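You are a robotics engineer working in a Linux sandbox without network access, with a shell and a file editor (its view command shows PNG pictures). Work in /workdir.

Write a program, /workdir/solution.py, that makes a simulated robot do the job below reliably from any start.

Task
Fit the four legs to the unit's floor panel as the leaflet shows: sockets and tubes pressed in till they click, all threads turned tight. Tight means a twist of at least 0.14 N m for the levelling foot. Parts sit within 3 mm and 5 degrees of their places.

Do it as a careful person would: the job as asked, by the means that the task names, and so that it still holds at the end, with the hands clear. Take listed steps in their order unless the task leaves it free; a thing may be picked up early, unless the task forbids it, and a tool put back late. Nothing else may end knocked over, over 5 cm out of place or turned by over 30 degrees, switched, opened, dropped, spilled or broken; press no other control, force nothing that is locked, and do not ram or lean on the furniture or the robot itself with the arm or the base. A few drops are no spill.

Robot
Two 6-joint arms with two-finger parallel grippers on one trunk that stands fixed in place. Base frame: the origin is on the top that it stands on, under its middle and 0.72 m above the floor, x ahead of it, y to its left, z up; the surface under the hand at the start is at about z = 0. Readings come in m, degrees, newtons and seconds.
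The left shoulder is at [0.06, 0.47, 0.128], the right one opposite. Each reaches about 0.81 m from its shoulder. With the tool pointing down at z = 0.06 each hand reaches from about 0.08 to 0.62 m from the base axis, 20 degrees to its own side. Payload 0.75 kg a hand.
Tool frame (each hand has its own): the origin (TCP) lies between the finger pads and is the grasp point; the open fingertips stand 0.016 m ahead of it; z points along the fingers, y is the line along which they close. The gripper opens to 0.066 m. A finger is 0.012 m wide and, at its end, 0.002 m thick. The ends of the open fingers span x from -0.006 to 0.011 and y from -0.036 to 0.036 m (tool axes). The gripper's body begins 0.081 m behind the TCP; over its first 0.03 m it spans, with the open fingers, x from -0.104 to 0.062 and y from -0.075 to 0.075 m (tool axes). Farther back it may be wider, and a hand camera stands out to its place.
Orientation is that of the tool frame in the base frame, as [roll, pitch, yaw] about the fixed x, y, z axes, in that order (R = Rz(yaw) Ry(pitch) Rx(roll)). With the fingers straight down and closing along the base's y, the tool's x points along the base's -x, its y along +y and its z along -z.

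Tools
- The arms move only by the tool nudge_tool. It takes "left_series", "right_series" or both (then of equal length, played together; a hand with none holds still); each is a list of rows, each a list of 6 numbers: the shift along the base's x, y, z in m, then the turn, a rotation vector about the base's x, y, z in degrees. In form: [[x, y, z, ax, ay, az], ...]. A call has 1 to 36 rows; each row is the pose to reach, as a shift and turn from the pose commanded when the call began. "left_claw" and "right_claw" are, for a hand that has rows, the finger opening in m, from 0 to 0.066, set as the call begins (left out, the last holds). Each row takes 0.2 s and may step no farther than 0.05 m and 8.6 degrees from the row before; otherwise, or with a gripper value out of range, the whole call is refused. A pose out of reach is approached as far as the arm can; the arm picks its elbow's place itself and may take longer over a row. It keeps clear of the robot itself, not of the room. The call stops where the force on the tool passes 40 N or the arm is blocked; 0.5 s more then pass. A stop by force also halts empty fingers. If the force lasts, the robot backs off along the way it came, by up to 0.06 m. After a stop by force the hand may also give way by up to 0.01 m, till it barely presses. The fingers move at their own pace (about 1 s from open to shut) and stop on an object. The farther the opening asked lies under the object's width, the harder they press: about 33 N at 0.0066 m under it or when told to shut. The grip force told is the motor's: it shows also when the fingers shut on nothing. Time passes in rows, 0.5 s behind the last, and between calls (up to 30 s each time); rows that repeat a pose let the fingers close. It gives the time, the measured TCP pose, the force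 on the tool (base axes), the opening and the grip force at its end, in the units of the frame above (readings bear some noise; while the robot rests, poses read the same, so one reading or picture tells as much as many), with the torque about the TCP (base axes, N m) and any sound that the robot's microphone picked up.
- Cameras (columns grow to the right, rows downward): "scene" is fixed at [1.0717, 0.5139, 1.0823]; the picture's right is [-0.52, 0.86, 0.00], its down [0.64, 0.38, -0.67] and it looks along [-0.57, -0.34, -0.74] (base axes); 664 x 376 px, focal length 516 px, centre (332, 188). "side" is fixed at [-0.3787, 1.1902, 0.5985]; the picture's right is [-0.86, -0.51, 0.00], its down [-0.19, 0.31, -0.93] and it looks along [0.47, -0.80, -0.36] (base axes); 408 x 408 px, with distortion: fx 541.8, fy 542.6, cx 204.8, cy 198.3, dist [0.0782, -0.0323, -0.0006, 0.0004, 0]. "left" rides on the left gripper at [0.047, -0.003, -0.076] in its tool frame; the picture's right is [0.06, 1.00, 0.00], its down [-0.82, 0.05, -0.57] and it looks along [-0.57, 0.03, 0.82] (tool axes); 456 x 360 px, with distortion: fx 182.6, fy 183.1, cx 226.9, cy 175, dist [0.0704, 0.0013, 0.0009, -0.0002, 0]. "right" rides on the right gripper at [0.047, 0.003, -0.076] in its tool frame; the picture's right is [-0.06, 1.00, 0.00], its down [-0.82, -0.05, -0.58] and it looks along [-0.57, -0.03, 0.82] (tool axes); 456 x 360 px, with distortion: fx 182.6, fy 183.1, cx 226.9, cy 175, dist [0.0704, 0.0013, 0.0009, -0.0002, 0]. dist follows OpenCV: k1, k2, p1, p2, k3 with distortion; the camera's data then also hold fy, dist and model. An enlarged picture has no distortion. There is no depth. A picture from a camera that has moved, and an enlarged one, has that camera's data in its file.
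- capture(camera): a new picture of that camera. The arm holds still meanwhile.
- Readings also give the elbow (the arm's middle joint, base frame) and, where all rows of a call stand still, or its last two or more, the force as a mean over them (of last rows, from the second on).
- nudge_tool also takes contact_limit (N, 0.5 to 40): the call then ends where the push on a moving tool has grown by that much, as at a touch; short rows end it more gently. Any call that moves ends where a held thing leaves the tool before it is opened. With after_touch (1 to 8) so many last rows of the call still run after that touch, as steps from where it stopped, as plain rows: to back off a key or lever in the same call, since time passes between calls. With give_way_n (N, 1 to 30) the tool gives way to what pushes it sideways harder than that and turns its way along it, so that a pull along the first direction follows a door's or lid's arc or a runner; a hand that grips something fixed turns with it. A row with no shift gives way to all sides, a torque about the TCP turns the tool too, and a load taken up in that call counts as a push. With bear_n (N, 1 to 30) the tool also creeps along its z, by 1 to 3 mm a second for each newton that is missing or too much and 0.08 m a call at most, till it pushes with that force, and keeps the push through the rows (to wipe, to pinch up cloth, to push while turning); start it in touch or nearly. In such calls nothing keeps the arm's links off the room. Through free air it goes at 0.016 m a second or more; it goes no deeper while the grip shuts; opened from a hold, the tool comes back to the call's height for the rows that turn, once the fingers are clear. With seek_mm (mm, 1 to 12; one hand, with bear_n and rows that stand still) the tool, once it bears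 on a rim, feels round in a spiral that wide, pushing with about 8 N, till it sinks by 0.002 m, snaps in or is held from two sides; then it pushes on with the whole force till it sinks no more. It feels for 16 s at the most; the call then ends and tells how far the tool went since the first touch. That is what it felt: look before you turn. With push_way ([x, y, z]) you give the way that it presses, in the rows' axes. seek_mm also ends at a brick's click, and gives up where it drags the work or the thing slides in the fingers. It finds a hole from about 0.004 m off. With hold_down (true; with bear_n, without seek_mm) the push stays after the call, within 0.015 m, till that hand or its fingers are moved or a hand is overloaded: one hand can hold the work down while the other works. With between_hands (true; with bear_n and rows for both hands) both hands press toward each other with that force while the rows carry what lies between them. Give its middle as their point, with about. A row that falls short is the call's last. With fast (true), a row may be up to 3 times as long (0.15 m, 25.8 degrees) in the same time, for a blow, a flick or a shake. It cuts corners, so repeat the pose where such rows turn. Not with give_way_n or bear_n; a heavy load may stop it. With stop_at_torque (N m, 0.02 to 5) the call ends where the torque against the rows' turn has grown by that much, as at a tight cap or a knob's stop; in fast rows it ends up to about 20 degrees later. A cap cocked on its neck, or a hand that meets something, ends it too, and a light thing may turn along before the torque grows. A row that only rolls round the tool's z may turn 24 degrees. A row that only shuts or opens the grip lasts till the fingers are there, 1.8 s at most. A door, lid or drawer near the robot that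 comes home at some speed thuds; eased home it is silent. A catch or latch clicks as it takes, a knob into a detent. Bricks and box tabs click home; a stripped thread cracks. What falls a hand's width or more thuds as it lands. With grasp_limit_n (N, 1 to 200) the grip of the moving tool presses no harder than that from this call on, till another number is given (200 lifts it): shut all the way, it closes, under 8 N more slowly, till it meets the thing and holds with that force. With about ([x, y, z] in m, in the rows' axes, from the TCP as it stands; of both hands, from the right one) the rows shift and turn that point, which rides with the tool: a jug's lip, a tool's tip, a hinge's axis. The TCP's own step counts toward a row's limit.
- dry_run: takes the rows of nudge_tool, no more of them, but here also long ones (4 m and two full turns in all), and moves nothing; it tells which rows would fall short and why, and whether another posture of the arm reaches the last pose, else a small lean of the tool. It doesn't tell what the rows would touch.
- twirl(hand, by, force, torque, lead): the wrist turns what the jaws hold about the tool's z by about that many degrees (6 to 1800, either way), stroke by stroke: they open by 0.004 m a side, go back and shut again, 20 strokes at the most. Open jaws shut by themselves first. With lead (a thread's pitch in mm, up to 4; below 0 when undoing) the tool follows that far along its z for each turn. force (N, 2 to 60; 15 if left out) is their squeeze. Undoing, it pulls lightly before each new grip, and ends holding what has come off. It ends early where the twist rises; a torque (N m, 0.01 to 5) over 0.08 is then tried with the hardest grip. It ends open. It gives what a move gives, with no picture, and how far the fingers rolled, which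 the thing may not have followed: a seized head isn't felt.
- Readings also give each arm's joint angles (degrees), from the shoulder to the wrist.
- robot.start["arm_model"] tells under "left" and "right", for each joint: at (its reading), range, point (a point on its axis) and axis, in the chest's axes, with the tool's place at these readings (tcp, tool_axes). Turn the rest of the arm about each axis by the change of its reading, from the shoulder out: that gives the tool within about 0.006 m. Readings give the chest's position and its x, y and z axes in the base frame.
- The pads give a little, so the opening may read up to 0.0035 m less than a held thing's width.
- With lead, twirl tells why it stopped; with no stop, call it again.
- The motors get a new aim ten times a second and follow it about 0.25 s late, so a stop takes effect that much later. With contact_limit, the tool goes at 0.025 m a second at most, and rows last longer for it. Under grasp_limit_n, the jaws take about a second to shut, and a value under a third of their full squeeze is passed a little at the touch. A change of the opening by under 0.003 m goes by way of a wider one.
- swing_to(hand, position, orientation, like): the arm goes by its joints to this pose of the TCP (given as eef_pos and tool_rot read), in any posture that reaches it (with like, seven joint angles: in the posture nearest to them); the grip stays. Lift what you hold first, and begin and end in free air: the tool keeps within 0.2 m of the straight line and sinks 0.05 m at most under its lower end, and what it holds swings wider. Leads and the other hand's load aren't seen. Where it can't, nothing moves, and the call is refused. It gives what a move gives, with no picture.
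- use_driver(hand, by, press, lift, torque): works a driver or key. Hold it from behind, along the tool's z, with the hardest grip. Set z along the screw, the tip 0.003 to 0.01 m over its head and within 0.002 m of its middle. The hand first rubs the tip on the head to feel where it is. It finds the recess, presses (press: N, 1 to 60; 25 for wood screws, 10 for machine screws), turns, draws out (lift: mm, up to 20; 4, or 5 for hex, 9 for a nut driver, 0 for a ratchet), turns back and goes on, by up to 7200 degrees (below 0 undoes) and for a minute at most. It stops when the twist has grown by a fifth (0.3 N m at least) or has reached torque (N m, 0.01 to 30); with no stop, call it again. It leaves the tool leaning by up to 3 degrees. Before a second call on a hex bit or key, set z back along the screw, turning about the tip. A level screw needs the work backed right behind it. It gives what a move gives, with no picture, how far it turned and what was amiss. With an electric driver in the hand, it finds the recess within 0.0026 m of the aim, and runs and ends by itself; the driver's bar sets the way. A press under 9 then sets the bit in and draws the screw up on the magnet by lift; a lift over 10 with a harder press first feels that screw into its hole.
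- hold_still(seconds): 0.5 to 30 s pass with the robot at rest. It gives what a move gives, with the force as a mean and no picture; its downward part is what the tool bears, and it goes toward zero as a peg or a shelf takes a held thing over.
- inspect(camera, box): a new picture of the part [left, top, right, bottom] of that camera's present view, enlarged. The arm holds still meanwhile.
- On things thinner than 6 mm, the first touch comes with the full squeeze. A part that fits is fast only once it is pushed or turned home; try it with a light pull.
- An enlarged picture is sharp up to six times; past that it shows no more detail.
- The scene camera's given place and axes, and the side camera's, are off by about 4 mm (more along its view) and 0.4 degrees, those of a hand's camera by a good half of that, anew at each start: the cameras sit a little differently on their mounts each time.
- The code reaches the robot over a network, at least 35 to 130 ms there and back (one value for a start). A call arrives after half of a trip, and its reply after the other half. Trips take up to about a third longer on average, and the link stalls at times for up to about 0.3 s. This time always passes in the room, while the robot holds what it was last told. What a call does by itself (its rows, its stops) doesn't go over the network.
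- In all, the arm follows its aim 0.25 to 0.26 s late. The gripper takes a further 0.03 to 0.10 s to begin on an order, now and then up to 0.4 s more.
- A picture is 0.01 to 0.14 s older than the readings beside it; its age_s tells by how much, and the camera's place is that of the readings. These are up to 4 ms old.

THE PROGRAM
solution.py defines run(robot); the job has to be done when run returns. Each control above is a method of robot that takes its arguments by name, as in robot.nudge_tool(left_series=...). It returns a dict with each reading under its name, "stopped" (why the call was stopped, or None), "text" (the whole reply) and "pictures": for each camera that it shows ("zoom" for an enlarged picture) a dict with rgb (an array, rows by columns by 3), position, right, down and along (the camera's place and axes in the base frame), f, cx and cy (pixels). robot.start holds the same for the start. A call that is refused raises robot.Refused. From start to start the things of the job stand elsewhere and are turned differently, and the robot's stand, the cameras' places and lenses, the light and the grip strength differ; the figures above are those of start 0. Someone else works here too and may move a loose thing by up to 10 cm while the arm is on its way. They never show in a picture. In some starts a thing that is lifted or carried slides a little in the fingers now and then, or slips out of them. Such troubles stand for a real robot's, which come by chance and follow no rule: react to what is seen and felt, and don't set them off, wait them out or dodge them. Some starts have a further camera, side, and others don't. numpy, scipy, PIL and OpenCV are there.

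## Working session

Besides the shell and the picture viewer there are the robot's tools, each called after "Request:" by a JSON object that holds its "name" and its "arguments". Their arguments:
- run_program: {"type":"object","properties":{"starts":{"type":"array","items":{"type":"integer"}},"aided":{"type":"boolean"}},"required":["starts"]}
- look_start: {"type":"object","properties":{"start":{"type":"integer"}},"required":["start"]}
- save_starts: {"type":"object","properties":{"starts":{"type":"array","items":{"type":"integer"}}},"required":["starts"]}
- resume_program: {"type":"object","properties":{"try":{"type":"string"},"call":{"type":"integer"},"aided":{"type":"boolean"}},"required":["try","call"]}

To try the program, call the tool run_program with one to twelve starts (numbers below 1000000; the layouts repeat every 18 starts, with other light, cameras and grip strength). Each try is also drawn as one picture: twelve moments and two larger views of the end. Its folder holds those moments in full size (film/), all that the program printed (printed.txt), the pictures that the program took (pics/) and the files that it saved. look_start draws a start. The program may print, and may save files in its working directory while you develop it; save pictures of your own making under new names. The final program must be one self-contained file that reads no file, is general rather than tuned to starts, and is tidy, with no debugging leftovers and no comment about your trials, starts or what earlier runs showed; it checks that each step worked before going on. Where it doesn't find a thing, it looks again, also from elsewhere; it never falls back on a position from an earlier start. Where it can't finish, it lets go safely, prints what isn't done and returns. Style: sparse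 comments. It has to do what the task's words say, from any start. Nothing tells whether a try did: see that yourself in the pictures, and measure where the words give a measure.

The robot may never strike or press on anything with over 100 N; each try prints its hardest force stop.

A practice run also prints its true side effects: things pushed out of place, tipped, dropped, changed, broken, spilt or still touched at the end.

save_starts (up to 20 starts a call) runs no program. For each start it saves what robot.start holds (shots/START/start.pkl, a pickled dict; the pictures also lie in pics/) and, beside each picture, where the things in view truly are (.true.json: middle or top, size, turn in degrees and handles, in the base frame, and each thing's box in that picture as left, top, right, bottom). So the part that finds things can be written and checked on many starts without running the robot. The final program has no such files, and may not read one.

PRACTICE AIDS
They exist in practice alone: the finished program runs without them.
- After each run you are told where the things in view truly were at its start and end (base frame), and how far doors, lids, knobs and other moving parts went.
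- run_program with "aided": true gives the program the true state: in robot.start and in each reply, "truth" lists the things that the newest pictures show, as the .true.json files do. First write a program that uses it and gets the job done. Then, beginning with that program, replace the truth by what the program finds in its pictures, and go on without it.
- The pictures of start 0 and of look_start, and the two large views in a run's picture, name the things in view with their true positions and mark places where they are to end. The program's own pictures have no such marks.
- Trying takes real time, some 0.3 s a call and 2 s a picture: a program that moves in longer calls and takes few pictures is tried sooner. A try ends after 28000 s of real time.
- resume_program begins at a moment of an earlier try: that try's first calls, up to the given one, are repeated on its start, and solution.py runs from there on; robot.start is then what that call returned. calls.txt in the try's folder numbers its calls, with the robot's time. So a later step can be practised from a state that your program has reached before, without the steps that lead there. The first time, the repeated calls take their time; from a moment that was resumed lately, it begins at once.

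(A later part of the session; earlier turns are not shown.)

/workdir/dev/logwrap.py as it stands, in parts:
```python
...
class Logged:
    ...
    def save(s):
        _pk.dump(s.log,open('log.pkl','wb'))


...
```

Request:
{"name": "run_program", "arguments": {"starts": [23016,23035,23054,23073,23092,23111,23135,23154,23175,23185,23204,23228], "aided": false}}

```text
start 23016: the program ran to its end; ended at 1040 s after 597 calls; force stops 0; side effects: none; picture: runs/029_start23016/film.png
truly, at the start (base frame, m): unit floor panel middle [0.351, 0.02, 0.009], turned -88.0 degrees; leg socket middle [0.11, 0.3, 0.02], turned 73.0 degrees; leg tube middle [0.587, 0.406, 0.045], turned -175.0 degrees; levelling foot middle [0.446, 0.33, 0.018], turned 37.0 degrees; leg socket middle [0.059, -0.134, 0.02], turned 131.0 degrees; leg tube middle [0.567, -0.291, 0.045], turned -121.0 degrees; levelling foot middle [0.128, 0.166, 0.018], turned -149.0 degrees; leg socket middle [0.28, 0.441, 0.02], turned 99.0 degrees; leg tube middle [0.37, 0.476, 0.045], turned -129.0 degrees; levelling foot middle [0.342, 0.312, 0.018], turned -8.0 degrees; leg socket middle [0.211, -0.328, 0.02], turned -112.0 degrees; leg tube middle [0.34, -0.308, 0.045], turned -110.0 degrees; levelling foot middle [0.294, -0.226, 0.018], turned -56.0 degrees; leaflet middle [0.591, 0.057, 0.092], turned -90.0 degrees
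truly, at the end (base frame, m): unit floor panel middle [0.351, 0.02, 0.009], turned -87.0 degrees; leg socket middle [0.425, 0.163, 0.028], turned 3.0 degrees; leg tube middle [0.425, 0.163, 0.069], turned -8.0 degrees; levelling foot middle [0.425, 0.163, 0.112], turned -4.0 degrees; leg socket middle [0.437, -0.117, 0.028], turned -87.0 degrees; leg tube middle [0.278, -0.124, 0.069], turned -77.0 degrees; levelling foot middle [0.265, 0.156, 0.112], turned 123.0 degrees; leg socket middle [0.265, 0.156, 0.028], turned 3.0 degrees; leg tube middle [0.265, 0.156, 0.069], turned 175.0 degrees; levelling foot middle [0.437, -0.117, 0.112], turned -164.0 degrees; leg socket middle [0.278, -0.124, 0.028], turned -87.0 degrees; leg tube middle [0.437, -0.117, 0.069], turned -104.0 degrees; levelling foot middle [0.278, -0.124, 0.112], turned -12.0 degrees; cross divider middle [0.315, -0.51, 0.027], turned 0.0 degrees; spoon rest middle [0.235, -0.438, 0.025], turned 0.0 degrees; spoon rest middle [0.327, -0.438, 0.025], turned 0.0 degrees

start 23035: the program ran to its end; ended at 1039 s after 588 calls; force stops 0; side effects: none; picture: runs/029_start23035/film.png
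truly, at the start (base frame, m): unit floor panel middle [0.337, 0.02, 0.009], turned 92.0 degrees; leg socket middle [0.293, 0.348, 0.02], turned -164.0 degrees; leg tube middle [0.163, 0.313, 0.045], turned 84.0 degrees; levelling foot middle [0.444, 0.466, 0.018], turned 138.0 degrees; leg socket middle [0.178, -0.228, 0.02], turned 158.0 degrees; leg tube middle [0.147, 0.044, 0.045], turned 99.0 degrees; levelling foot middle [0.253, -0.373, 0.018], turned -85.0 degrees; leg socket middle [0.073, 0.097, 0.02], turned 90.0 degrees; leg tube middle [0.367, 0.278, 0.045], turned -61.0 degrees; levelling foot middle [0.074, 0.325, 0.018], turned 116.0 degrees; leg socket middle [0.359, -0.228, 0.02], turned 107.0 degrees; leg tube middle [0.542, -0.299, 0.045], turned -101.0 degrees; levelling foot middle [0.415, -0.324, 0.018], turned -102.0 degrees; leaflet middle [0.595, 0.074, 0.092], turned -94.0 degrees; spoon rest middle [0.327, -0.438, 0.025], turned 0.0 degrees; spoon rest middle [0.235, -0.438, 0.025], turned 0.0 degrees
truly, at the end (base frame, m): unit floor panel middle [0.336, 0.02, 0.009], turned 92.0 degrees; leg socket middle [0.252, 0.158, 0.028], turned -178.0 degrees; leg tube middle [0.412, 0.162, 0.069], turned 36.0 degrees; levelling foot middle [0.252, 0.158, 0.112], turned 62.0 degrees; leg socket middle [0.26, -0.122, 0.028], turned -178.0 degrees; leg tube middle [0.42, -0.118, 0.069], turned 24.0 degrees; levelling foot middle [0.42, -0.118, 0.112], turned 171.0 degrees; leg socket middle [0.412, 0.162, 0.028], turned -88.0 degrees; leg tube middle [0.252, 0.158, 0.069], turned -92.0 degrees; levelling foot middle [0.412, 0.162, 0.112], turned 136.0 degrees; leg socket middle [0.42, -0.118, 0.028], turned -178.0 degrees; leg tube middle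 [0.26, -0.122, 0.069], turned -67.0 degrees; levelling foot middle [0.26, -0.122, 0.112], turned -133.0 degrees; cross divider middle [0.315, -0.51, 0.027], turned 0.0 degrees; spoon rest middle [0.235, -0.438, 0.025], turned 0.0 degrees; spoon rest middle [0.327, -0.438, 0.025], turned 0.0 degrees

start 23054: the program ran to its end; ended at 1031 s after 609 calls; force stops 0; side effects: none; picture: runs/029_start23054/film.png
truly, at the start (base frame, m): unit floor panel middle [0.353, -0.029, 0.009], turned -86.0 degrees; leg socket middle [0.16, 0.266, 0.02], turned -139.0 degrees; leg tube middle [0.472, 0.23, 0.045], turned 48.0 degrees; levelling foot middle [0.353, 0.287, 0.018], turned -59.0 degrees; leg socket middle [0.391, -0.317, 0.02], turned 157.0 degrees; leg tube middle [0.21, -0.283, 0.045], turned 74.0 degrees; levelling foot middle [0.534, -0.339, 0.018], turned -28.0 degrees; leg socket middle [0.124, 0.353, 0.02], turned 144.0 degrees; leg tube middle [0.27, 0.222, 0.045], turned 132.0 degrees; levelling foot middle [0.391, 0.413, 0.018], turned -107.0 degrees; leg socket middle [0.441, -0.406, 0.02], turned -73.0 degrees; leg tube middle [0.222, -0.436, 0.045], turned -114.0 degrees; levelling foot middle [0.107, -0.293, 0.018], turned -157.0 degrees; spoon rest middle [0.419, -0.488, 0.025], turned 0.0 degrees; spoon rest middle [0.327, -0.488, 0.025], turned 0.0 degrees; cross divider middle [0.315, -0.56, 0.027], turned 0.0 degrees
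truly, at the end (base frame, m): unit floor panel middle [0.352, -0.029, 0.009], turned -86.0 degrees; leg socket middle [0.421, 0.117, 0.028], turned -176.0 degrees; leg tube middle [0.421, 0.117, 0.069], turned -24.0 degrees; levelling foot middle [0.262, 0.105, 0.112], turned -100.0 degrees; leg socket middle [0.443, -0.162, 0.028], turned -86.0 degrees; leg tube middle [0.443, -0.162, 0.069], turned 89.0 degrees; levelling foot middle [0.283, -0.175, 0.112], turned 7.0 degrees; leg socket middle [0.262, 0.105, 0.028], turned 94.0 degrees; leg tube middle [0.262, 0.105, 0.069], turned 122.0 degrees; levelling foot middle [0.421, 0.117, 0.112], turned -162.0 degrees; leg socket middle [0.283, -0.175, 0.028], turned -86.0 degrees; leg tube middle [0.283, -0.175, 0.069], turned -81.0 degrees; levelling foot middle [0.443, -0.162, 0.112], turned 130.0 degrees; spoon rest middle [0.327, -0.488, 0.025], turned 0.0 degrees; spoon rest middle [0.234, -0.488, 0.025], turned 0.0 degrees; cross divider middle [0.315, -0.56, 0.027], turned 0.0 degrees
Setback: the socket has turned in the fingers

start 23073: the program ran to its end; ended at 1024 s after 570 calls; force stops 0; side effects: none; picture: runs/029_start23073/film.png
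truly, at the start (base frame, m): unit floor panel middle [0.315, 0.04, 0.009], turned -90.0 degrees; leg socket middle [0.496, 0.411, 0.02], turned -150.0 degrees; leg tube middle [0.377, 0.311, 0.045], turned -129.0 degrees; levelling foot middle [0.051, 0.27, 0.018], turned -53.0 degrees; leg socket middle [0.204, -0.195, 0.02], turned -56.0 degrees; leg tube middle [0.524, -0.285, 0.045], turned 18.0 degrees; levelling foot middle [0.048, -0.099, 0.018], turned 46.0 degrees; leg socket middle [0.294, 0.399, 0.02], turned 144.0 degrees; leg tube middle [0.473, 0.088, 0.045], turned -179.0 degrees; levelling foot middle [0.277, 0.302, 0.018], turned -126.0 degrees; leg socket middle [0.212, -0.35, 0.02], turned -88.0 degrees; leg tube middle [0.41, -0.286, 0.045], turned 172.0 degrees; levelling foot middle [0.603, -0.335, 0.018], turned 107.0 degrees; leaflet middle [0.597, 0.021, 0.092], turned -91.0 degrees
truly, at the end (base frame, m): unit floor panel middle [0.315, 0.04, 0.009], turned -90.0 degrees; leg socket middle [0.395, 0.18, 0.028], turned 180.0 degrees; leg tube middle [0.395, 0.18, 0.069], turned -145.0 degrees; levelling foot middle [0.395, 0.18, 0.112], turned 1.0 degrees; leg socket middle [0.235, -0.1, 0.028], turned 0.0 degrees; leg tube middle [0.395, -0.1, 0.069], turned -164.0 degrees; levelling foot middle [0.235, -0.1, 0.112], turned 31.0 degrees; leg socket middle [0.235, 0.18, 0.028], turned 90.0 degrees; leg tube middle [0.235, 0.18, 0.069], turned -90.0 degrees; levelling foot middle [0.235, 0.18, 0.112], turned -157.0 degrees; leg socket middle [0.395, -0.1, 0.028], turned -90.0 degrees; leg tube middle [0.235, -0.1, 0.069], turned -111.0 degrees; levelling foot middle [0.395, -0.1, 0.112], turned 150.0 degrees; cross divider middle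 [0.315, -0.51, 0.027], turned 0.0 degrees; spoon rest middle [0.235, -0.438, 0.025], turned 0.0 degrees; spoon rest middle [0.327, -0.438, 0.025], turned 0.0 degrees

start 23092: the program ran to its end; ended at 998 s after 564 calls; force stops 0; side effects: none; picture: runs/029_start23092/film.png
truly, at the start (base frame, m): unit floor panel middle [0.33, 0.039, 0.009], turned -93.0 degrees; leg socket middle [0.417, 0.358, 0.02], turned -37.0 degrees; leg tube middle [0.518, 0.397, 0.045], turned 21.0 degrees; levelling foot middle [0.354, 0.474, 0.018], turned 5.0 degrees; leg socket middle [0.44, -0.218, 0.02], turned -36.0 degrees; leg tube middle [0.551, -0.269, 0.045], turned 109.0 degrees; levelling foot middle [0.176, -0.271, 0.018], turned -147.0 degrees; leg socket middle [0.14, 0.243, 0.02], turned 123.0 degrees; leg tube middle [0.38, 0.274, 0.045], turned -157.0 degrees; levelling foot middle [0.247, 0.349, 0.018], turned 36.0 degrees; leg socket middle [0.345, -0.287, 0.02], turned -142.0 degrees; leg tube middle [0.436, -0.344, 0.045], turned -53.0 degrees; levelling foot middle [0.206, -0.371, 0.018], turned 81.0 degrees; leaflet middle [0.595, 0.008, 0.092], turned -92.0 degrees
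truly, at the end (base frame, m): unit floor panel middle [0.33, 0.039, 0.009], turned -94.0 degrees; leg socket middle [0.419, 0.174, 0.028], turned 176.0 degrees; leg tube middle [0.419, 0.174, 0.069], turned -87.0 degrees; levelling foot middle [0.419, 0.174, 0.112], turned -26.0 degrees; leg socket middle [0.401, -0.106, 0.028], turned -4.0 degrees; leg tube middle [0.401, -0.106, 0.069], turned -14.0 degrees; levelling foot middle [0.241, -0.096, 0.112], turned -161.0 degrees; leg socket middle [0.259, 0.184, 0.028], turned 86.0 degrees; leg tube middle [0.259, 0.184, 0.069], turned 173.0 degrees; levelling foot middle [0.259, 0.184, 0.112], turned 19.0 degrees; leg socket middle [0.241, -0.096, 0.028], turned -94.0 degrees; leg tube middle [0.241, -0.096, 0.069], turned -55.0 degrees; levelling foot middle [0.401, -0.106, 0.112], turned 63.0 degrees; cross divider middle [0.315, -0.51, 0.027], turned 0.0 degrees; spoon rest middle [0.235, -0.438, 0.025], turned 0.0 degrees; spoon rest middle [0.327, -0.438, 0.025], turned 0.0 degrees

start 23111: the program ran to its end; ended at 1047 s after 584 calls; force stops 0; side effects: none; picture: runs/029_start23111/film.png
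truly, at the start (base frame, m): unit floor panel middle [0.315, -0.01, 0.009], turned -90.0 degrees; leg socket middle [0.387, 0.296, 0.02], turned -161.0 degrees; leg tube middle [0.496, 0.376, 0.045], turned -131.0 degrees; levelling foot middle [0.17, 0.256, 0.018], turned -18.0 degrees; leg socket middle [0.313, -0.364, 0.02], turned -73.0 degrees; leg tube middle [0.457, -0.284, 0.045], turned -69.0 degrees; levelling foot middle [0.217, -0.374, 0.018], turned -76.0 degrees; leg socket middle [0.395, 0.403, 0.02], turned 108.0 degrees; leg tube middle [0.265, 0.417, 0.045], turned 60.0 degrees; levelling foot middle [0.285, 0.267, 0.018], turned 47.0 degrees; leg socket middle [0.17, -0.281, 0.02], turned 95.0 degrees; leg tube middle [0.42, -0.387, 0.045], turned -111.0 degrees; levelling foot middle [0.291, -0.273, 0.018], turned 40.0 degrees; leaflet middle [0.616, -0.062, 0.092], turned -90.0 degrees; spoon rest middle [0.327, -0.488, 0.025], turned 0.0 degrees; spoon rest middle [0.235, -0.488, 0.025], turned 0.0 degrees
truly, at the end (base frame, m): unit floor panel middle [0.314, -0.01, 0.009], turned -90.0 degrees; leg socket middle [0.394, 0.13, 0.028], turned 180.0 degrees; leg tube middle [0.234, 0.13, 0.069], turned -146.0 degrees; levelling foot middle [0.234, 0.13, 0.112], turned -17.0 degrees; leg socket middle [0.394, -0.15, 0.028], turned 0.0 degrees; leg tube middle [0.234, -0.15, 0.069], turned 21.0 degrees; levelling foot middle [0.394, -0.15, 0.112], turned -76.0 degrees; leg socket middle [0.234, 0.13, 0.028], turned 90.0 degrees; leg tube middle [0.394, 0.13, 0.069], turned 13.0 degrees; levelling foot middle [0.394, 0.13, 0.112], turned 33.0 degrees; leg socket middle [0.234, -0.15, 0.028], turned 90.0 degrees; leg tube middle [0.394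, -0.15, 0.069], turned -141.0 degrees; levelling foot middle [0.234, -0.15, 0.112], turned 56.0 degrees; spoon rest middle [0.235, -0.488, 0.025], turned 0.0 degrees; spoon rest middle [0.327, -0.488, 0.025], turned 0.0 degrees; cross divider middle [0.315, -0.56, 0.027], turned 0.0 degrees

start 23135: the program ran to its end; ended at 1095 s after 600 calls; force stops 0; side effects: none; picture: runs/029_start23135/film.png
truly, at the start (base frame, m): unit floor panel middle [0.293, 0.021, 0.009], turned -1.0 degrees; leg socket middle [0.207, 0.218, 0.02], turned -9.0 degrees; leg tube middle [0.412, 0.484, 0.045], turned 38.0 degrees; levelling foot middle [0.299, 0.351, 0.018], turned -128.0 degrees; leg socket middle [0.348, -0.343, 0.02], turned -68.0 degrees; leg tube middle [0.172, -0.324, 0.045], turned 1.0 degrees; levelling foot middle [0.462, -0.203, 0.018], turned -35.0 degrees; leg socket middle [0.547, 0.343, 0.02], turned -91.0 degrees; leg tube middle [0.294, 0.473, 0.045], turned 31.0 degrees; levelling foot middle [0.388, 0.306, 0.018], turned -92.0 degrees; leg socket middle [0.454, -0.338, 0.02], turned 114.0 degrees; leg tube middle [0.305, -0.153, 0.045], turned -125.0 degrees; levelling foot middle [0.262, -0.291, 0.018], turned 23.0 degrees; leaflet middle [0.608, 0.032, 0.092], turned -91.0 degrees; spoon rest middle [0.327, -0.438, 0.025], turned 0.0 degrees; spoon rest middle [0.419, -0.438, 0.025], turned 0.0 degrees
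truly, at the end (base frame, m): unit floor panel middle [0.276, 0.011, 0.009], turned -7.0 degrees; leg socket middle [0.147, 0.108, 0.028], turned -7.0 degrees; leg tube middle [0.147, 0.108, 0.069], turned -44.0 degrees; levelling foot middle [0.425, 0.073, 0.112], turned 134.0 degrees; leg socket middle [0.128, -0.051, 0.028], turned -7.0 degrees; leg tube middle [0.128, -0.051, 0.069], turned 23.0 degrees; levelling foot middle [0.405, -0.086, 0.112], turned 53.0 degrees; leg socket middle [0.425, 0.073, 0.028], turned 83.0 degrees; leg tube middle [0.425, 0.073, 0.069], turned -94.0 degrees; levelling foot middle [0.147, 0.108, 0.112], turned -143.0 degrees; leg socket middle [0.405, -0.086, 0.028], turned 173.0 degrees; leg tube middle [0.405, -0.086, 0.069], turned -88.0 degrees; levelling foot middle [0.128, -0.051, 0.112], turned 61.0 degrees; cross divider middle [0.315, -0.51, 0.027], turned 0.0 degrees; spoon rest middle [0.235, -0.438, 0.025], turned 0.0 degrees; spoon rest middle [0.327, -0.438, 0.025], turned 0.0 degrees

start 23154: the program ran to its end; ended at 1022 s after 578 calls; force stops 0; side effects: none; picture: runs/029_start23154/film.png
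truly, at the start (base frame, m): unit floor panel middle [0.249, 0.06, 0.009], turned 1.0 degrees; leg socket middle [0.458, 0.322, 0.02], turned -124.0 degrees; leg tube middle [0.28, 0.377, 0.045], turned 51.0 degrees; levelling foot middle [0.197, 0.29, 0.018], turned -52.0 degrees; leg socket middle [0.218, -0.161, 0.02], turned 81.0 degrees; leg tube middle [0.293, -0.217, 0.045], turned 99.0 degrees; levelling foot middle [0.136, -0.332, 0.018], turned 78.0 degrees; leg socket middle [0.192, 0.388, 0.02], turned 85.0 degrees; leg tube middle [0.351, 0.32, 0.045], turned -166.0 degrees; levelling foot middle [0.541, 0.432, 0.018], turned 174.0 degrees; leg socket middle [0.417, -0.359, 0.02], turned 85.0 degrees; leg tube middle [0.341, -0.15, 0.045], turned -107.0 degrees; levelling foot middle [0.448, -0.273, 0.018], turned -144.0 degrees; leaflet middle [0.557, 0.013, 0.092], turned -94.0 degrees; spoon rest middle [0.327, -0.438, 0.025], turned 0.0 degrees; spoon rest middle [0.419, -0.438, 0.025], turned 0.0 degrees
truly, at the end (base frame, m): unit floor panel middle [0.244, 0.035, 0.009], turned -8.0 degrees; leg socket middle [0.393, 0.096, 0.028], turned 82.0 degrees; leg tube middle [0.393, 0.096, 0.069], turned 26.0 degrees; levelling foot middle [0.393, 0.096, 0.112], turned -30.0 degrees; leg socket middle [0.094, -0.026, 0.028], turned -8.0 degrees; leg tube middle [0.094, -0.026, 0.069], turned 59.0 degrees; levelling foot middle [0.372, -0.062, 0.112], turned 25.0 degrees; leg socket middle [0.115, 0.133, 0.028], turned 82.0 degrees; leg tube middle [0.115, 0.133, 0.069], turned 158.0 degrees; levelling foot middle [0.115, 0.133, 0.112], turned 85.0 degrees; leg socket middle [0.372, -0.062, 0.028], turned 172.0 degrees; leg tube middle [0.372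, -0.062, 0.069], turned -83.0 degrees; levelling foot middle [0.094, -0.026, 0.112], turned -121.0 degrees; cross divider middle [0.315, -0.51, 0.027], turned 0.0 degrees; spoon rest middle [0.235, -0.438, 0.025], turned 0.0 degrees; spoon rest middle [0.327, -0.438, 0.025], turned 0.0 degrees

start 23175: the program ran to its end; ended at 1111 s after 638 calls; force stops 0; side effects: none; picture: runs/029_start23175/film.png
truly, at the start (base frame, m): unit floor panel middle [0.281, 0.119, 0.009], turned -164.0 degrees; leg socket middle [0.25, 0.348, 0.02], turned 40.0 degrees; leg tube middle [0.144, 0.334, 0.045], turned -76.0 degrees; levelling foot middle [0.367, 0.354, 0.018], turned 79.0 degrees; leg socket middle [0.068, -0.191, 0.02], turned 116.0 degrees; leg tube middle [0.374, -0.161, 0.045], turned -120.0 degrees; levelling foot middle [0.249, -0.131, 0.018], turned 107.0 degrees; leg socket middle [0.233, 0.486, 0.02], turned 138.0 degrees; leg tube middle [0.152, 0.552, 0.055], turned 120.0 degrees; levelling foot middle [0.448, 0.47, 0.018], turned 152.0 degrees; leg socket middle [0.523, -0.281, 0.02], turned 83.0 degrees; leg tube middle [0.461, -0.125, 0.045], turned -48.0 degrees; levelling foot middle [0.159, -0.131, 0.018], turned -133.0 degrees; leaflet middle [0.599, 0.14, 0.092], turned -90.0 degrees; spoon rest middle [0.327, -0.338, 0.025], turned 0.0 degrees; spoon rest middle [0.235, -0.338, 0.025], turned 0.0 degrees
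truly, at the end (base frame, m): unit floor panel middle [0.267, 0.133, 0.009], turned -160.0 degrees; leg socket middle [0.108, 0.16, 0.028], turned 20.0 degrees; leg tube middle [0.426, 0.107, 0.069], turned -129.0 degrees; levelling foot middle [0.108, 0.16, 0.112], turned -84.0 degrees; leg socket middle [0.163, 0.01, 0.028], turned 110.0 degrees; leg tube middle [0.37, 0.257, 0.069], turned -58.0 degrees; levelling foot middle [0.426, 0.107, 0.112], turned 170.0 degrees; leg socket middle [0.37, 0.257, 0.028], turned 20.0 degrees; leg tube middle [0.108, 0.16, 0.069], turned 12.0 degrees; levelling foot middle [0.37, 0.257, 0.112], turned 81.0 degrees; leg socket middle [0.426, 0.107, 0.028], turned 20.0 degrees; leg tube middle [0.163, 0.01, 0.069], turned -44.0 degrees; levelling foot middle [0.163, 0.01, 0.112], turned -130.0 degrees; cross divider middle [0.315, -0.454, 0.027], turned 0.0 degrees; cross divider middle [0.315, -0.41, 0.027], turned 0.0 degrees; spoon rest middle [0.235, -0.338, 0.025], turned 0.0 degrees

start 23185: the program ran to its end; ended at 1112 s after 614 calls; force stops 0; side effects: none; picture: runs/029_start23185/film.png
truly, at the start (base frame, m): unit floor panel middle [0.353, 0.048, 0.009], turned -93.0 degrees; leg socket middle [0.049, 0.281, 0.02], turned 16.0 degrees; leg tube middle [0.363, 0.46, 0.045], turned 91.0 degrees; levelling foot middle [0.426, 0.298, 0.018], turned 110.0 degrees; leg socket middle [0.346, -0.324, 0.02], turned -109.0 degrees; leg tube middle [0.403, -0.245, 0.045], turned 160.0 degrees; levelling foot middle [0.293, -0.198, 0.018], turned 133.0 degrees; leg socket middle [0.182, 0.408, 0.02], turned 11.0 degrees; leg tube middle [0.219, 0.313, 0.045], turned -36.0 degrees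; levelling foot middle [0.298, 0.342, 0.018], turned 167.0 degrees; leg socket middle [0.082, -0.275, 0.02], turned -109.0 degrees; leg tube middle [0.5, -0.378, 0.045], turned -49.0 degrees; levelling foot middle [0.172, -0.05, 0.018], turned -177.0 degrees; spoon rest middle [0.419, -0.438, 0.025], turned 0.0 degrees; spoon rest middle [0.327, -0.438, 0.025], turned 0.0 degrees; cross divider middle [0.315, -0.51, 0.027], turned 0.0 degrees
truly, at the end (base frame, m): unit floor panel middle [0.352, 0.047, 0.009], turned -93.0 degrees; leg socket middle [0.44, 0.182, 0.028], turned -3.0 degrees; leg tube middle [0.28, 0.192, 0.069], turned 45.0 degrees; levelling foot middle [0.44, 0.182, 0.112], turned 91.0 degrees; leg socket middle [0.424, -0.097, 0.028], turned -93.0 degrees; leg tube middle [0.264, -0.088, 0.069], turned -175.0 degrees; levelling foot middle [0.424, -0.097, 0.112], turned -154.0 degrees; leg socket middle [0.28, 0.192, 0.028], turned -93.0 degrees; leg tube middle [0.44, 0.182, 0.069], turned -111.0 degrees; levelling foot middle [0.28, 0.192, 0.112], turned 147.0 degrees; leg socket middle [0.264, -0.088, 0.028], turned -93.0 degrees; leg tube middle [0.424, -0.097, 0.069], turned 35.0 degrees; levelling foot middle [0.264, -0.088, 0.112], turned 93.0 degrees; cross divider middle [0.315, -0.51, 0.027], turned 0.0 degrees; spoon rest middle [0.235, -0.438, 0.025], turned 0.0 degrees; spoon rest middle [0.327, -0.438, 0.025], turned 0.0 degrees
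Setback: the socket has turned in the fingers

start 23204: the program ran to its end; ended at 1004 s after 580 calls; force stops 0; side effects: none; picture: runs/029_start23204/film.png
truly, at the start (base frame, m): unit floor panel middle [0.319, 0.053, 0.009], turned -90.0 degrees; leg socket middle [0.465, 0.419, 0.02], turned 139.0 degrees; leg tube middle [0.348, 0.331, 0.045], turned -91.0 degrees; levelling foot middle [0.369, 0.431, 0.018], turned 2.0 degrees; leg socket middle [0.095, -0.084, 0.02], turned -72.0 degrees; leg tube middle [0.267, -0.177, 0.045], turned -168.0 degrees; levelling foot middle [0.101, 0.031, 0.018], turned 55.0 degrees; leg socket middle [0.258, 0.3, 0.02], turned -75.0 degrees; leg tube middle [0.158, 0.283, 0.045], turned -135.0 degrees; levelling foot middle [0.244, 0.39, 0.018], turned 166.0 degrees; leg socket middle [0.606, -0.278, 0.02], turned 93.0 degrees; leg tube middle [0.155, -0.239, 0.045], turned 172.0 degrees; levelling foot middle [0.258, -0.359, 0.018], turned 124.0 degrees; leaflet middle [0.581, 0.071, 0.092], turned -83.0 degrees; spoon rest middle [0.327, -0.438, 0.025], turned 0.0 degrees; spoon rest middle [0.419, -0.438, 0.025], turned 0.0 degrees
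truly, at the end (base frame, m): unit floor panel middle [0.317, 0.051, 0.009], turned -90.0 degrees; leg socket middle [0.398, 0.191, 0.028], turned 0.0 degrees; leg tube middle [0.398, 0.191, 0.069], turned 150.0 degrees; levelling foot middle [0.398, 0.191, 0.112], turned 30.0 degrees; leg socket middle [0.236, -0.088, 0.028], turned 0.0 degrees; leg tube middle [0.396, -0.089, 0.069], turned -167.0 degrees; levelling foot middle [0.236, -0.088, 0.112], turned 91.0 degrees; leg socket middle [0.238, 0.192, 0.028], turned -90.0 degrees; leg tube middle [0.238, 0.192, 0.069], turned -136.0 degrees; levelling foot middle [0.238, 0.192, 0.112], turned 135.0 degrees; leg socket middle [0.396, -0.089, 0.028], turned 180.0 degrees; leg tube middle [0.236, -0.088, 0.069], turned 174.0 degrees; levelling foot middle [0.396, -0.089, 0.112], turned 94.0 degrees; cross divider middle [0.315, -0.51, 0.027], turned 0.0 degrees; spoon rest middle [0.235, -0.438, 0.025], turned 0.0 degrees; spoon rest middle [0.327, -0.438, 0.025], turned 0.0 degrees

start 23228: the program ran to its end; ended at 1050 s after 587 calls; force stops 0; side effects: none; picture: runs/029_start23228/film.png
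truly, at the start (base frame, m): unit floor panel middle [0.263, 0.077, 0.009], turned 179.0 degrees; leg socket middle [0.451, 0.296, 0.02], turned 54.0 degrees; leg tube middle [0.235, 0.272, 0.045], turned 108.0 degrees; levelling foot middle [0.339, 0.26, 0.018], turned -32.0 degrees; leg socket middle [0.247, -0.278, 0.02], turned 4.0 degrees; leg tube middle [0.186, -0.35, 0.045], turned -80.0 degrees; levelling foot middle [0.154, -0.173, 0.018], turned -85.0 degrees; leg socket middle [0.127, 0.35, 0.02], turned 118.0 degrees; leg tube middle [0.499, 0.437, 0.045], turned 106.0 degrees; levelling foot middle [0.287, 0.348, 0.018], turned -169.0 degrees; leg socket middle [0.375, -0.227, 0.02], turned 37.0 degrees; leg tube middle [0.512, -0.248, 0.045], turned -98.0 degrees; levelling foot middle [0.25, -0.143, 0.018], turned -54.0 degrees; leaflet middle [0.596, 0.108, 0.092], turned -89.0 degrees
truly, at the end (base frame, m): unit floor panel middle [0.253, 0.053, 0.009], turned 170.0 degrees; leg socket middle [0.405, 0.107, 0.028], turned -100.0 degrees; leg tube middle [0.405, 0.107, 0.069], turned 70.0 degrees; levelling foot middle [0.129, 0.156, 0.112], turned -70.0 degrees; leg socket middle [0.102, -0.002, 0.028], turned -10.0 degrees; leg tube middle [0.102, -0.002, 0.069], turned -103.0 degrees; levelling foot middle [0.102, -0.002, 0.112], turned -137.0 degrees; leg socket middle [0.129, 0.156, 0.028], turned 80.0 degrees; leg tube middle [0.129, 0.156, 0.069], turned 21.0 degrees; levelling foot middle [0.405, 0.107, 0.112], turned 169.0 degrees; leg socket middle [0.377, -0.05, 0.028], turned -100.0 degrees; leg tube middle [0.377, -0.05, 0.069], turned -47.0 degrees; levelling foot middle [0.377, -0.05, 0.112], turned -136.0 degrees; cross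 divider middle [0.315, -0.51, 0.027], turned 0.0 degrees; spoon rest middle [0.235, -0.438, 0.025], turned 0.0 degrees; spoon rest middle [0.327, -0.438, 0.025], turned 0.0 degrees
```

```bash
cd /workdir && md5sum solution.py runs/028_*/solution.py runs/029_*/solution.py | awk '{print $1}' | sort | uniq -c; grep -H . runs/028_*/printed.txt runs/029_*/printed.txt; ls runs/028_start22128/pics | grep png | tr '\n' ' ' | cut -c1-2500; echo; sed -n 1,260p runs/028_start22128/calls.txt | awk '{printf "%s:%s:%s ", $1,$2,substr($4,1,4)}'
```

```text
     25 d09bca25d646a691bda3f17dc3ec8fb6
runs/028_start22033/printed.txt:Setback: the socket has turned in the fingers
runs/028_start22128/printed.txt:Setback: the right hand did not get hold of the socket
runs/028_start22166/printed.txt:Setback: a socket does not go into its place
runs/029_start23054/printed.txt:Setback: the socket has turned in the fingers
runs/029_start23185/printed.txt:Setback: the socket has turned in the fingers
000_left.png 000_right.png 000_scene.png 000_side.png 001_scene.png 002_right.png 003_left.png 004_side.png 012_left.png 014_left.png 017_left.png 019_left.png 022_left.png 024_left.png 026_left.png 029_left.png 031_left.png 033_left.png 036_left.png 038_left.png 041_left.png 045_right.png 047_right.png 050_right.png 052_right.png 055_right.png 057_right.png 059_right.png 062_right.png 064_right.png 066_right.png 069_right.png 071_right.png 074_right.png 080_left.png 082_zoom.png 089_left.png 102_left.png 108_right.png 110_zoom.png 118_right.png 130_right.png 136_left.png 138_zoom.png 146_left.png 158_left.png 164_right.png 166_zoom.png 176_right.png 181_right.png 183_zoom.png 191_right.png 202_right.png 206_left.png 208_zoom.png 215_left.png 228_left.png 231_left.png 233_zoom.png 240_left.png 250_left.png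 254_right.png 256_zoom.png 262_right.png 274_right.png 278_right.png 286_right.png 289_right.png 292_zoom.png 298_right.png 309_right.png 312_right.png 314_zoom.png 320_right.png 333_right.png 343_right.png 352_right.png 361_right.png 371_right.png 379_right.png 398_right.png 402_left.png 404_zoom.png 410_left.png 422_left.png 433_left.png 441_left.png 449_left.png 459_left.png 468_left.png 489_left.png 492_left.png 494_zoom.png 502_left.png 510_left.png 519_left.png 528_left.png 536_left.png 545_left.png 553_left.png 571_left.png 576_right.png 578_zoom.png 585_right.png 596_right.png 606_right.png 615_right.png 625_right.png 636_right.png 647_right.png 667_right.png 

1:0.1:capt 2:0.1:capt 3:0.2:capt 4:0.2:capt 5:2.6:swin 6:5.8:nudg 7:6.5:swin 8:10.5:nudg 9:14.6:nudg 10:14.7:capt 11:18.2:nudg 12:18.2:capt 13:23.7:nudg 14:23.8:capt 15:27.3:nudg 16:27.3:capt 17:29.3:nudg 18:29.3:capt 19:31.3:nudg 20:31.4:capt 21:33.6:nudg 22:33.6:capt 23:36.7:nudg 24:36.8:capt 25:39.0:nudg 26:39.0:capt 27:41.7:nudg 28:41.7:capt 29:44.3:nudg 30:44.4:capt 31:47.4:nudg 32:47.4:capt 33:51.5:nudg 34:51.5:capt 35:56.0:nudg 36:60.7:nudg 37:60.8:capt 38:64.3:nudg 39:64.3:capt 40:69.8:nudg 41:69.9:capt 42:73.6:nudg 43:73.6:capt 44:75.6:nudg 45:75.7:capt 46:77.7:nudg 47:77.7:capt 48:80.0:nudg 49:80.1:capt 50:83.1:nudg 51:83.1:capt 52:85.3:nudg 53:85.3:capt 54:88.0:nudg 55:88.0:capt 56:90.6:nudg 57:90.7:capt 58:93.7:nudg 59:93.8:capt 60:97.8:nudg 61:97.9:capt 62:114.1:nudg 63:114.5:dry_ 64:114.6:dry_ 65:117.1:nudg 66:117.2:capt 67:119.6:nudg 68:119.7:insp 69:122.3:nudg 70:123.5:nudg 71:123.5:dry_ 72:123.6:dry_ 73:127.9:nudg 74:128.0:capt 75:130.2:nudg 76:131.9:nudg 77:133.5:nudg 78:135.0:nudg 79:137.0:nudg 80:138.7:nudg 81:140.3:nudg 82:141.6:nudg 83:142.8:nudg 84:144.5:nudg 85:144.6:capt 86:149.4:nudg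 87:149.7:dry_ 88:149.8:dry_ 89:154.2:nudg 90:154.2:capt 91:156.6:nudg 92:156.6:insp 93:159.2:nudg 94:160.7:nudg 95:162.4:nudg 96:162.4:dry_ 97:162.5:dry_ 98:167.5:nudg 99:167.5:capt 100:169.8:nudg 101:171.6:nudg 102:173.5:nudg 103:175.3:nudg 104:176.8:nudg 105:178.4:nudg 106:179.7:nudg 107:180.9:nudg 108:182.7:nudg 109:182.8:capt 110:188.7:nudg 111:189.0:dry_ 112:189.1:dry_ 113:192.0:nudg 114:192.1:capt 115:194.4:nudg 116:194.4:insp 117:196.8:nudg 118:198.4:nudg 119:200.0:nudg 120:200.1:dry_ 121:200.2:dry_ 122:207.0:nudg 123:207.1:capt 124:209.5:nudg 125:211.2:nudg 126:212.8:nudg 127:214.7:nudg 128:216.5:nudg 129:218.0:nudg 130:219.6:nudg 131:220.9:nudg 132:222.1:nudg 133:223.8:nudg 134:223.9:capt 135:229.6:nudg 136:230.1:dry_ 137:230.2:dry_ 138:234.4:nudg 139:234.4:capt 140:236.9:nudg 141:237.0:insp 142:239.6:nudg 143:241.1:nudg 144:242.0:nudg 145:243.6:nudg 146:244.3:swin 147:246.5:nudg 148:247.2:swin 149:251.0:nudg 150:251.0:capt 151:251.8:dry_ 152:251.8:dry_ 153:256.6:nudg 154:256.7:capt 155:259.1:nudg 156:259.2:insp 157:261.9:nudg 158:263.5:nudg 159:263.6:dry_ 160:263.7:dry_ 161:269.4:nudg 162:272.4:nudg 163:272.4:capt 164:274.7:nudg 165:276.4:nudg 166:278.4:nudg 167:280.3:nudg 168:282.1:nudg 169:283.7:nudg 170:285.0:nudg 171:286.1:nudg 172:287.9:nudg 173:287.9:capt 174:294.6:nudg 175:294.9:dry_ 176:297.4:nudg 177:297.5:capt 178:299.8:nudg 179:299.9:insp 180:302.9:nudg 181:304.2:nudg 182:304.3:dry_ 183:304.4:dry_ 184:308.6:nudg 185:308.6:capt 186:310.9:nudg 187:312.6:nudg 188:314.1:nudg 189:315.7:nudg 190:317.6:nudg 191:319.6:nudg 192:321.1:nudg 193:322.7:nudg 194:324.1:nudg 195:325.3:nudg 196:327.2:nudg 197:327.3:capt 198:327.7:dry_ 199:331.3:nudg 200:331.3:capt 201:333.7:nudg 202:333.8:insp 203:336.8:nudg 204:337.9:nudg 205:338.1:dry_ 206:338.1:dry_ 207:342.3:nudg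 208:342.4:capt 209:344.6:nudg 210:346.4:nudg 211:348.4:nudg 212:350.3:nudg 213:351.9:nudg 214:353.2:nudg 215:354.4:nudg 216:356.3:nudg 217:356.4:capt 218:360.6:nudg 219:360.8:dry_ 220:364.0:nudg 221:364.1:capt 222:366.6:nudg 223:366.6:insp 224:369.6:nudg 225:370.7:nudg 226:370.8:dry_ 227:370.9:dry_ 228:374.8:nudg 229:374.9:capt 230:377.2:nudg 231:378.9:nudg 232:380.5:nudg 233:382.4:nudg 234:384.4:nudg 235:385.9:nudg 236:387.5:nudg 237:388.8:nudg 238:390.0:nudg 239:391.9:nudg 240:392.0:capt 241:392.8:dry_ 242:398.9:nudg 243:399.0:capt 244:401.2:nudg 245:402.8:nudg 246:406.4:nudg 247:407.9:nudg 248:409.3:nudg 249:410.4:nudg 250:414.8:nudg 251:414.8:capt 252:415.3:dry_ 253:417.8:nudg 254:417.9:capt 255:420.5:nudg 256:420.6:insp 257:423.6:nudg 258:424.9:nudg 259:425.0:dry_ 260:425.1:dry_ 
```

View /workdir/runs/028_start22128/film.png

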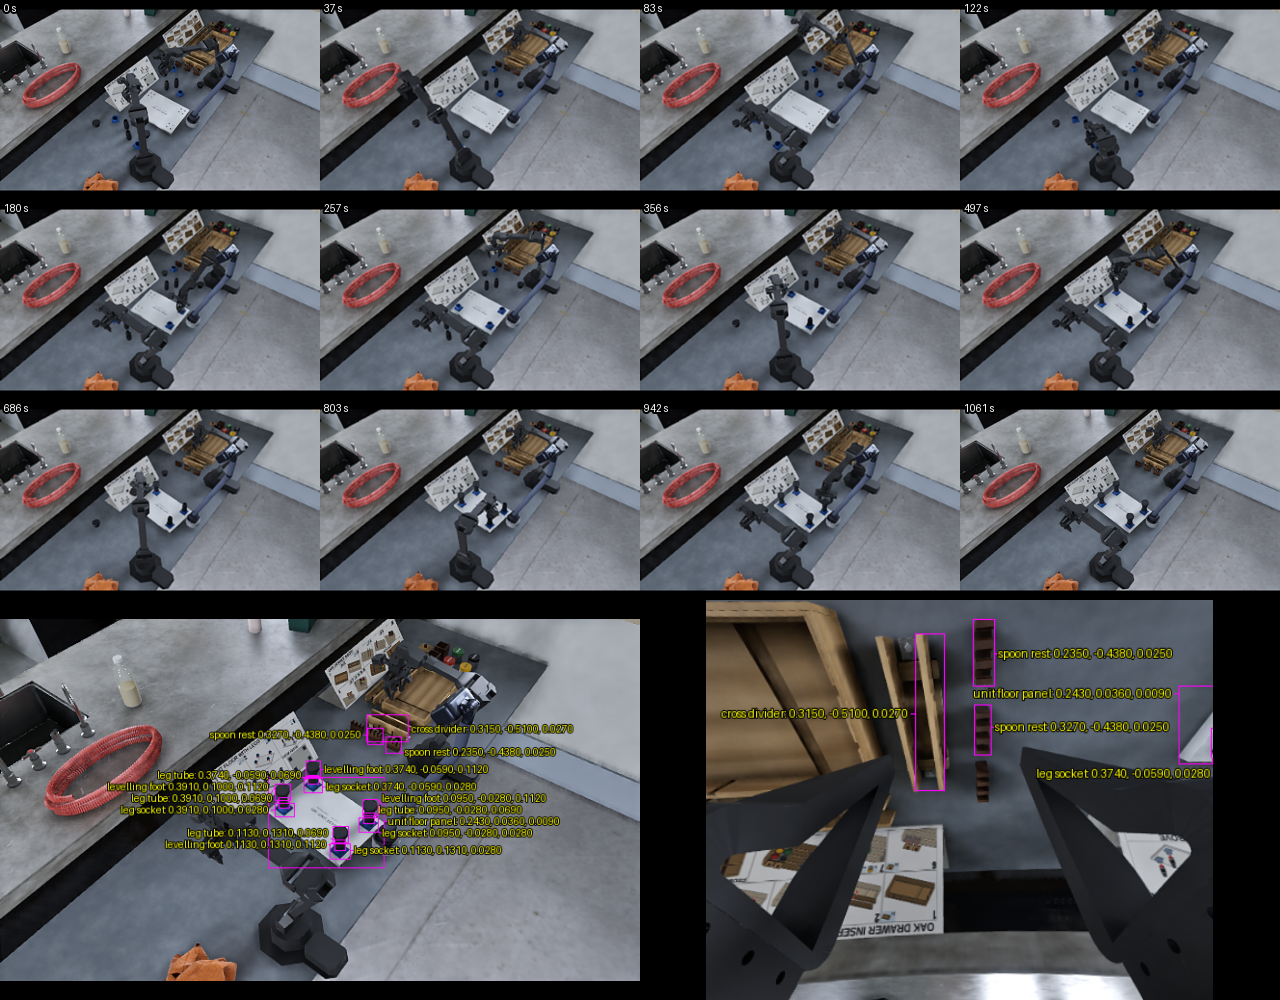

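```bash
cd /workdir/runs/028_start22128/pics && python3 -c "
from PIL import Image
ims=[Image.open(f).convert('RGB').resize((456,360)) for f in ['164_right.png','166_zoom.png','181_right.png','183_zoom.png']]
o=Image.new('RGB',(912,720))
for i,m in enumerate(ims): o.paste(m,(456*(i%2),360*(i//2)))
o.save('/tmp/miss.png')"
```

```text
(no output)
```

View /tmp/miss.png

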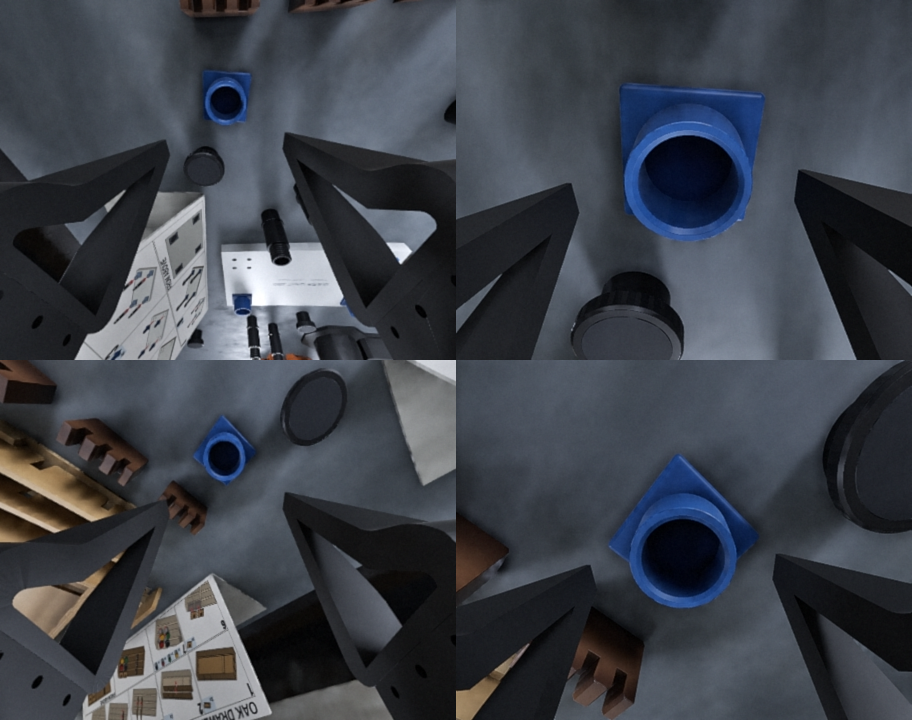

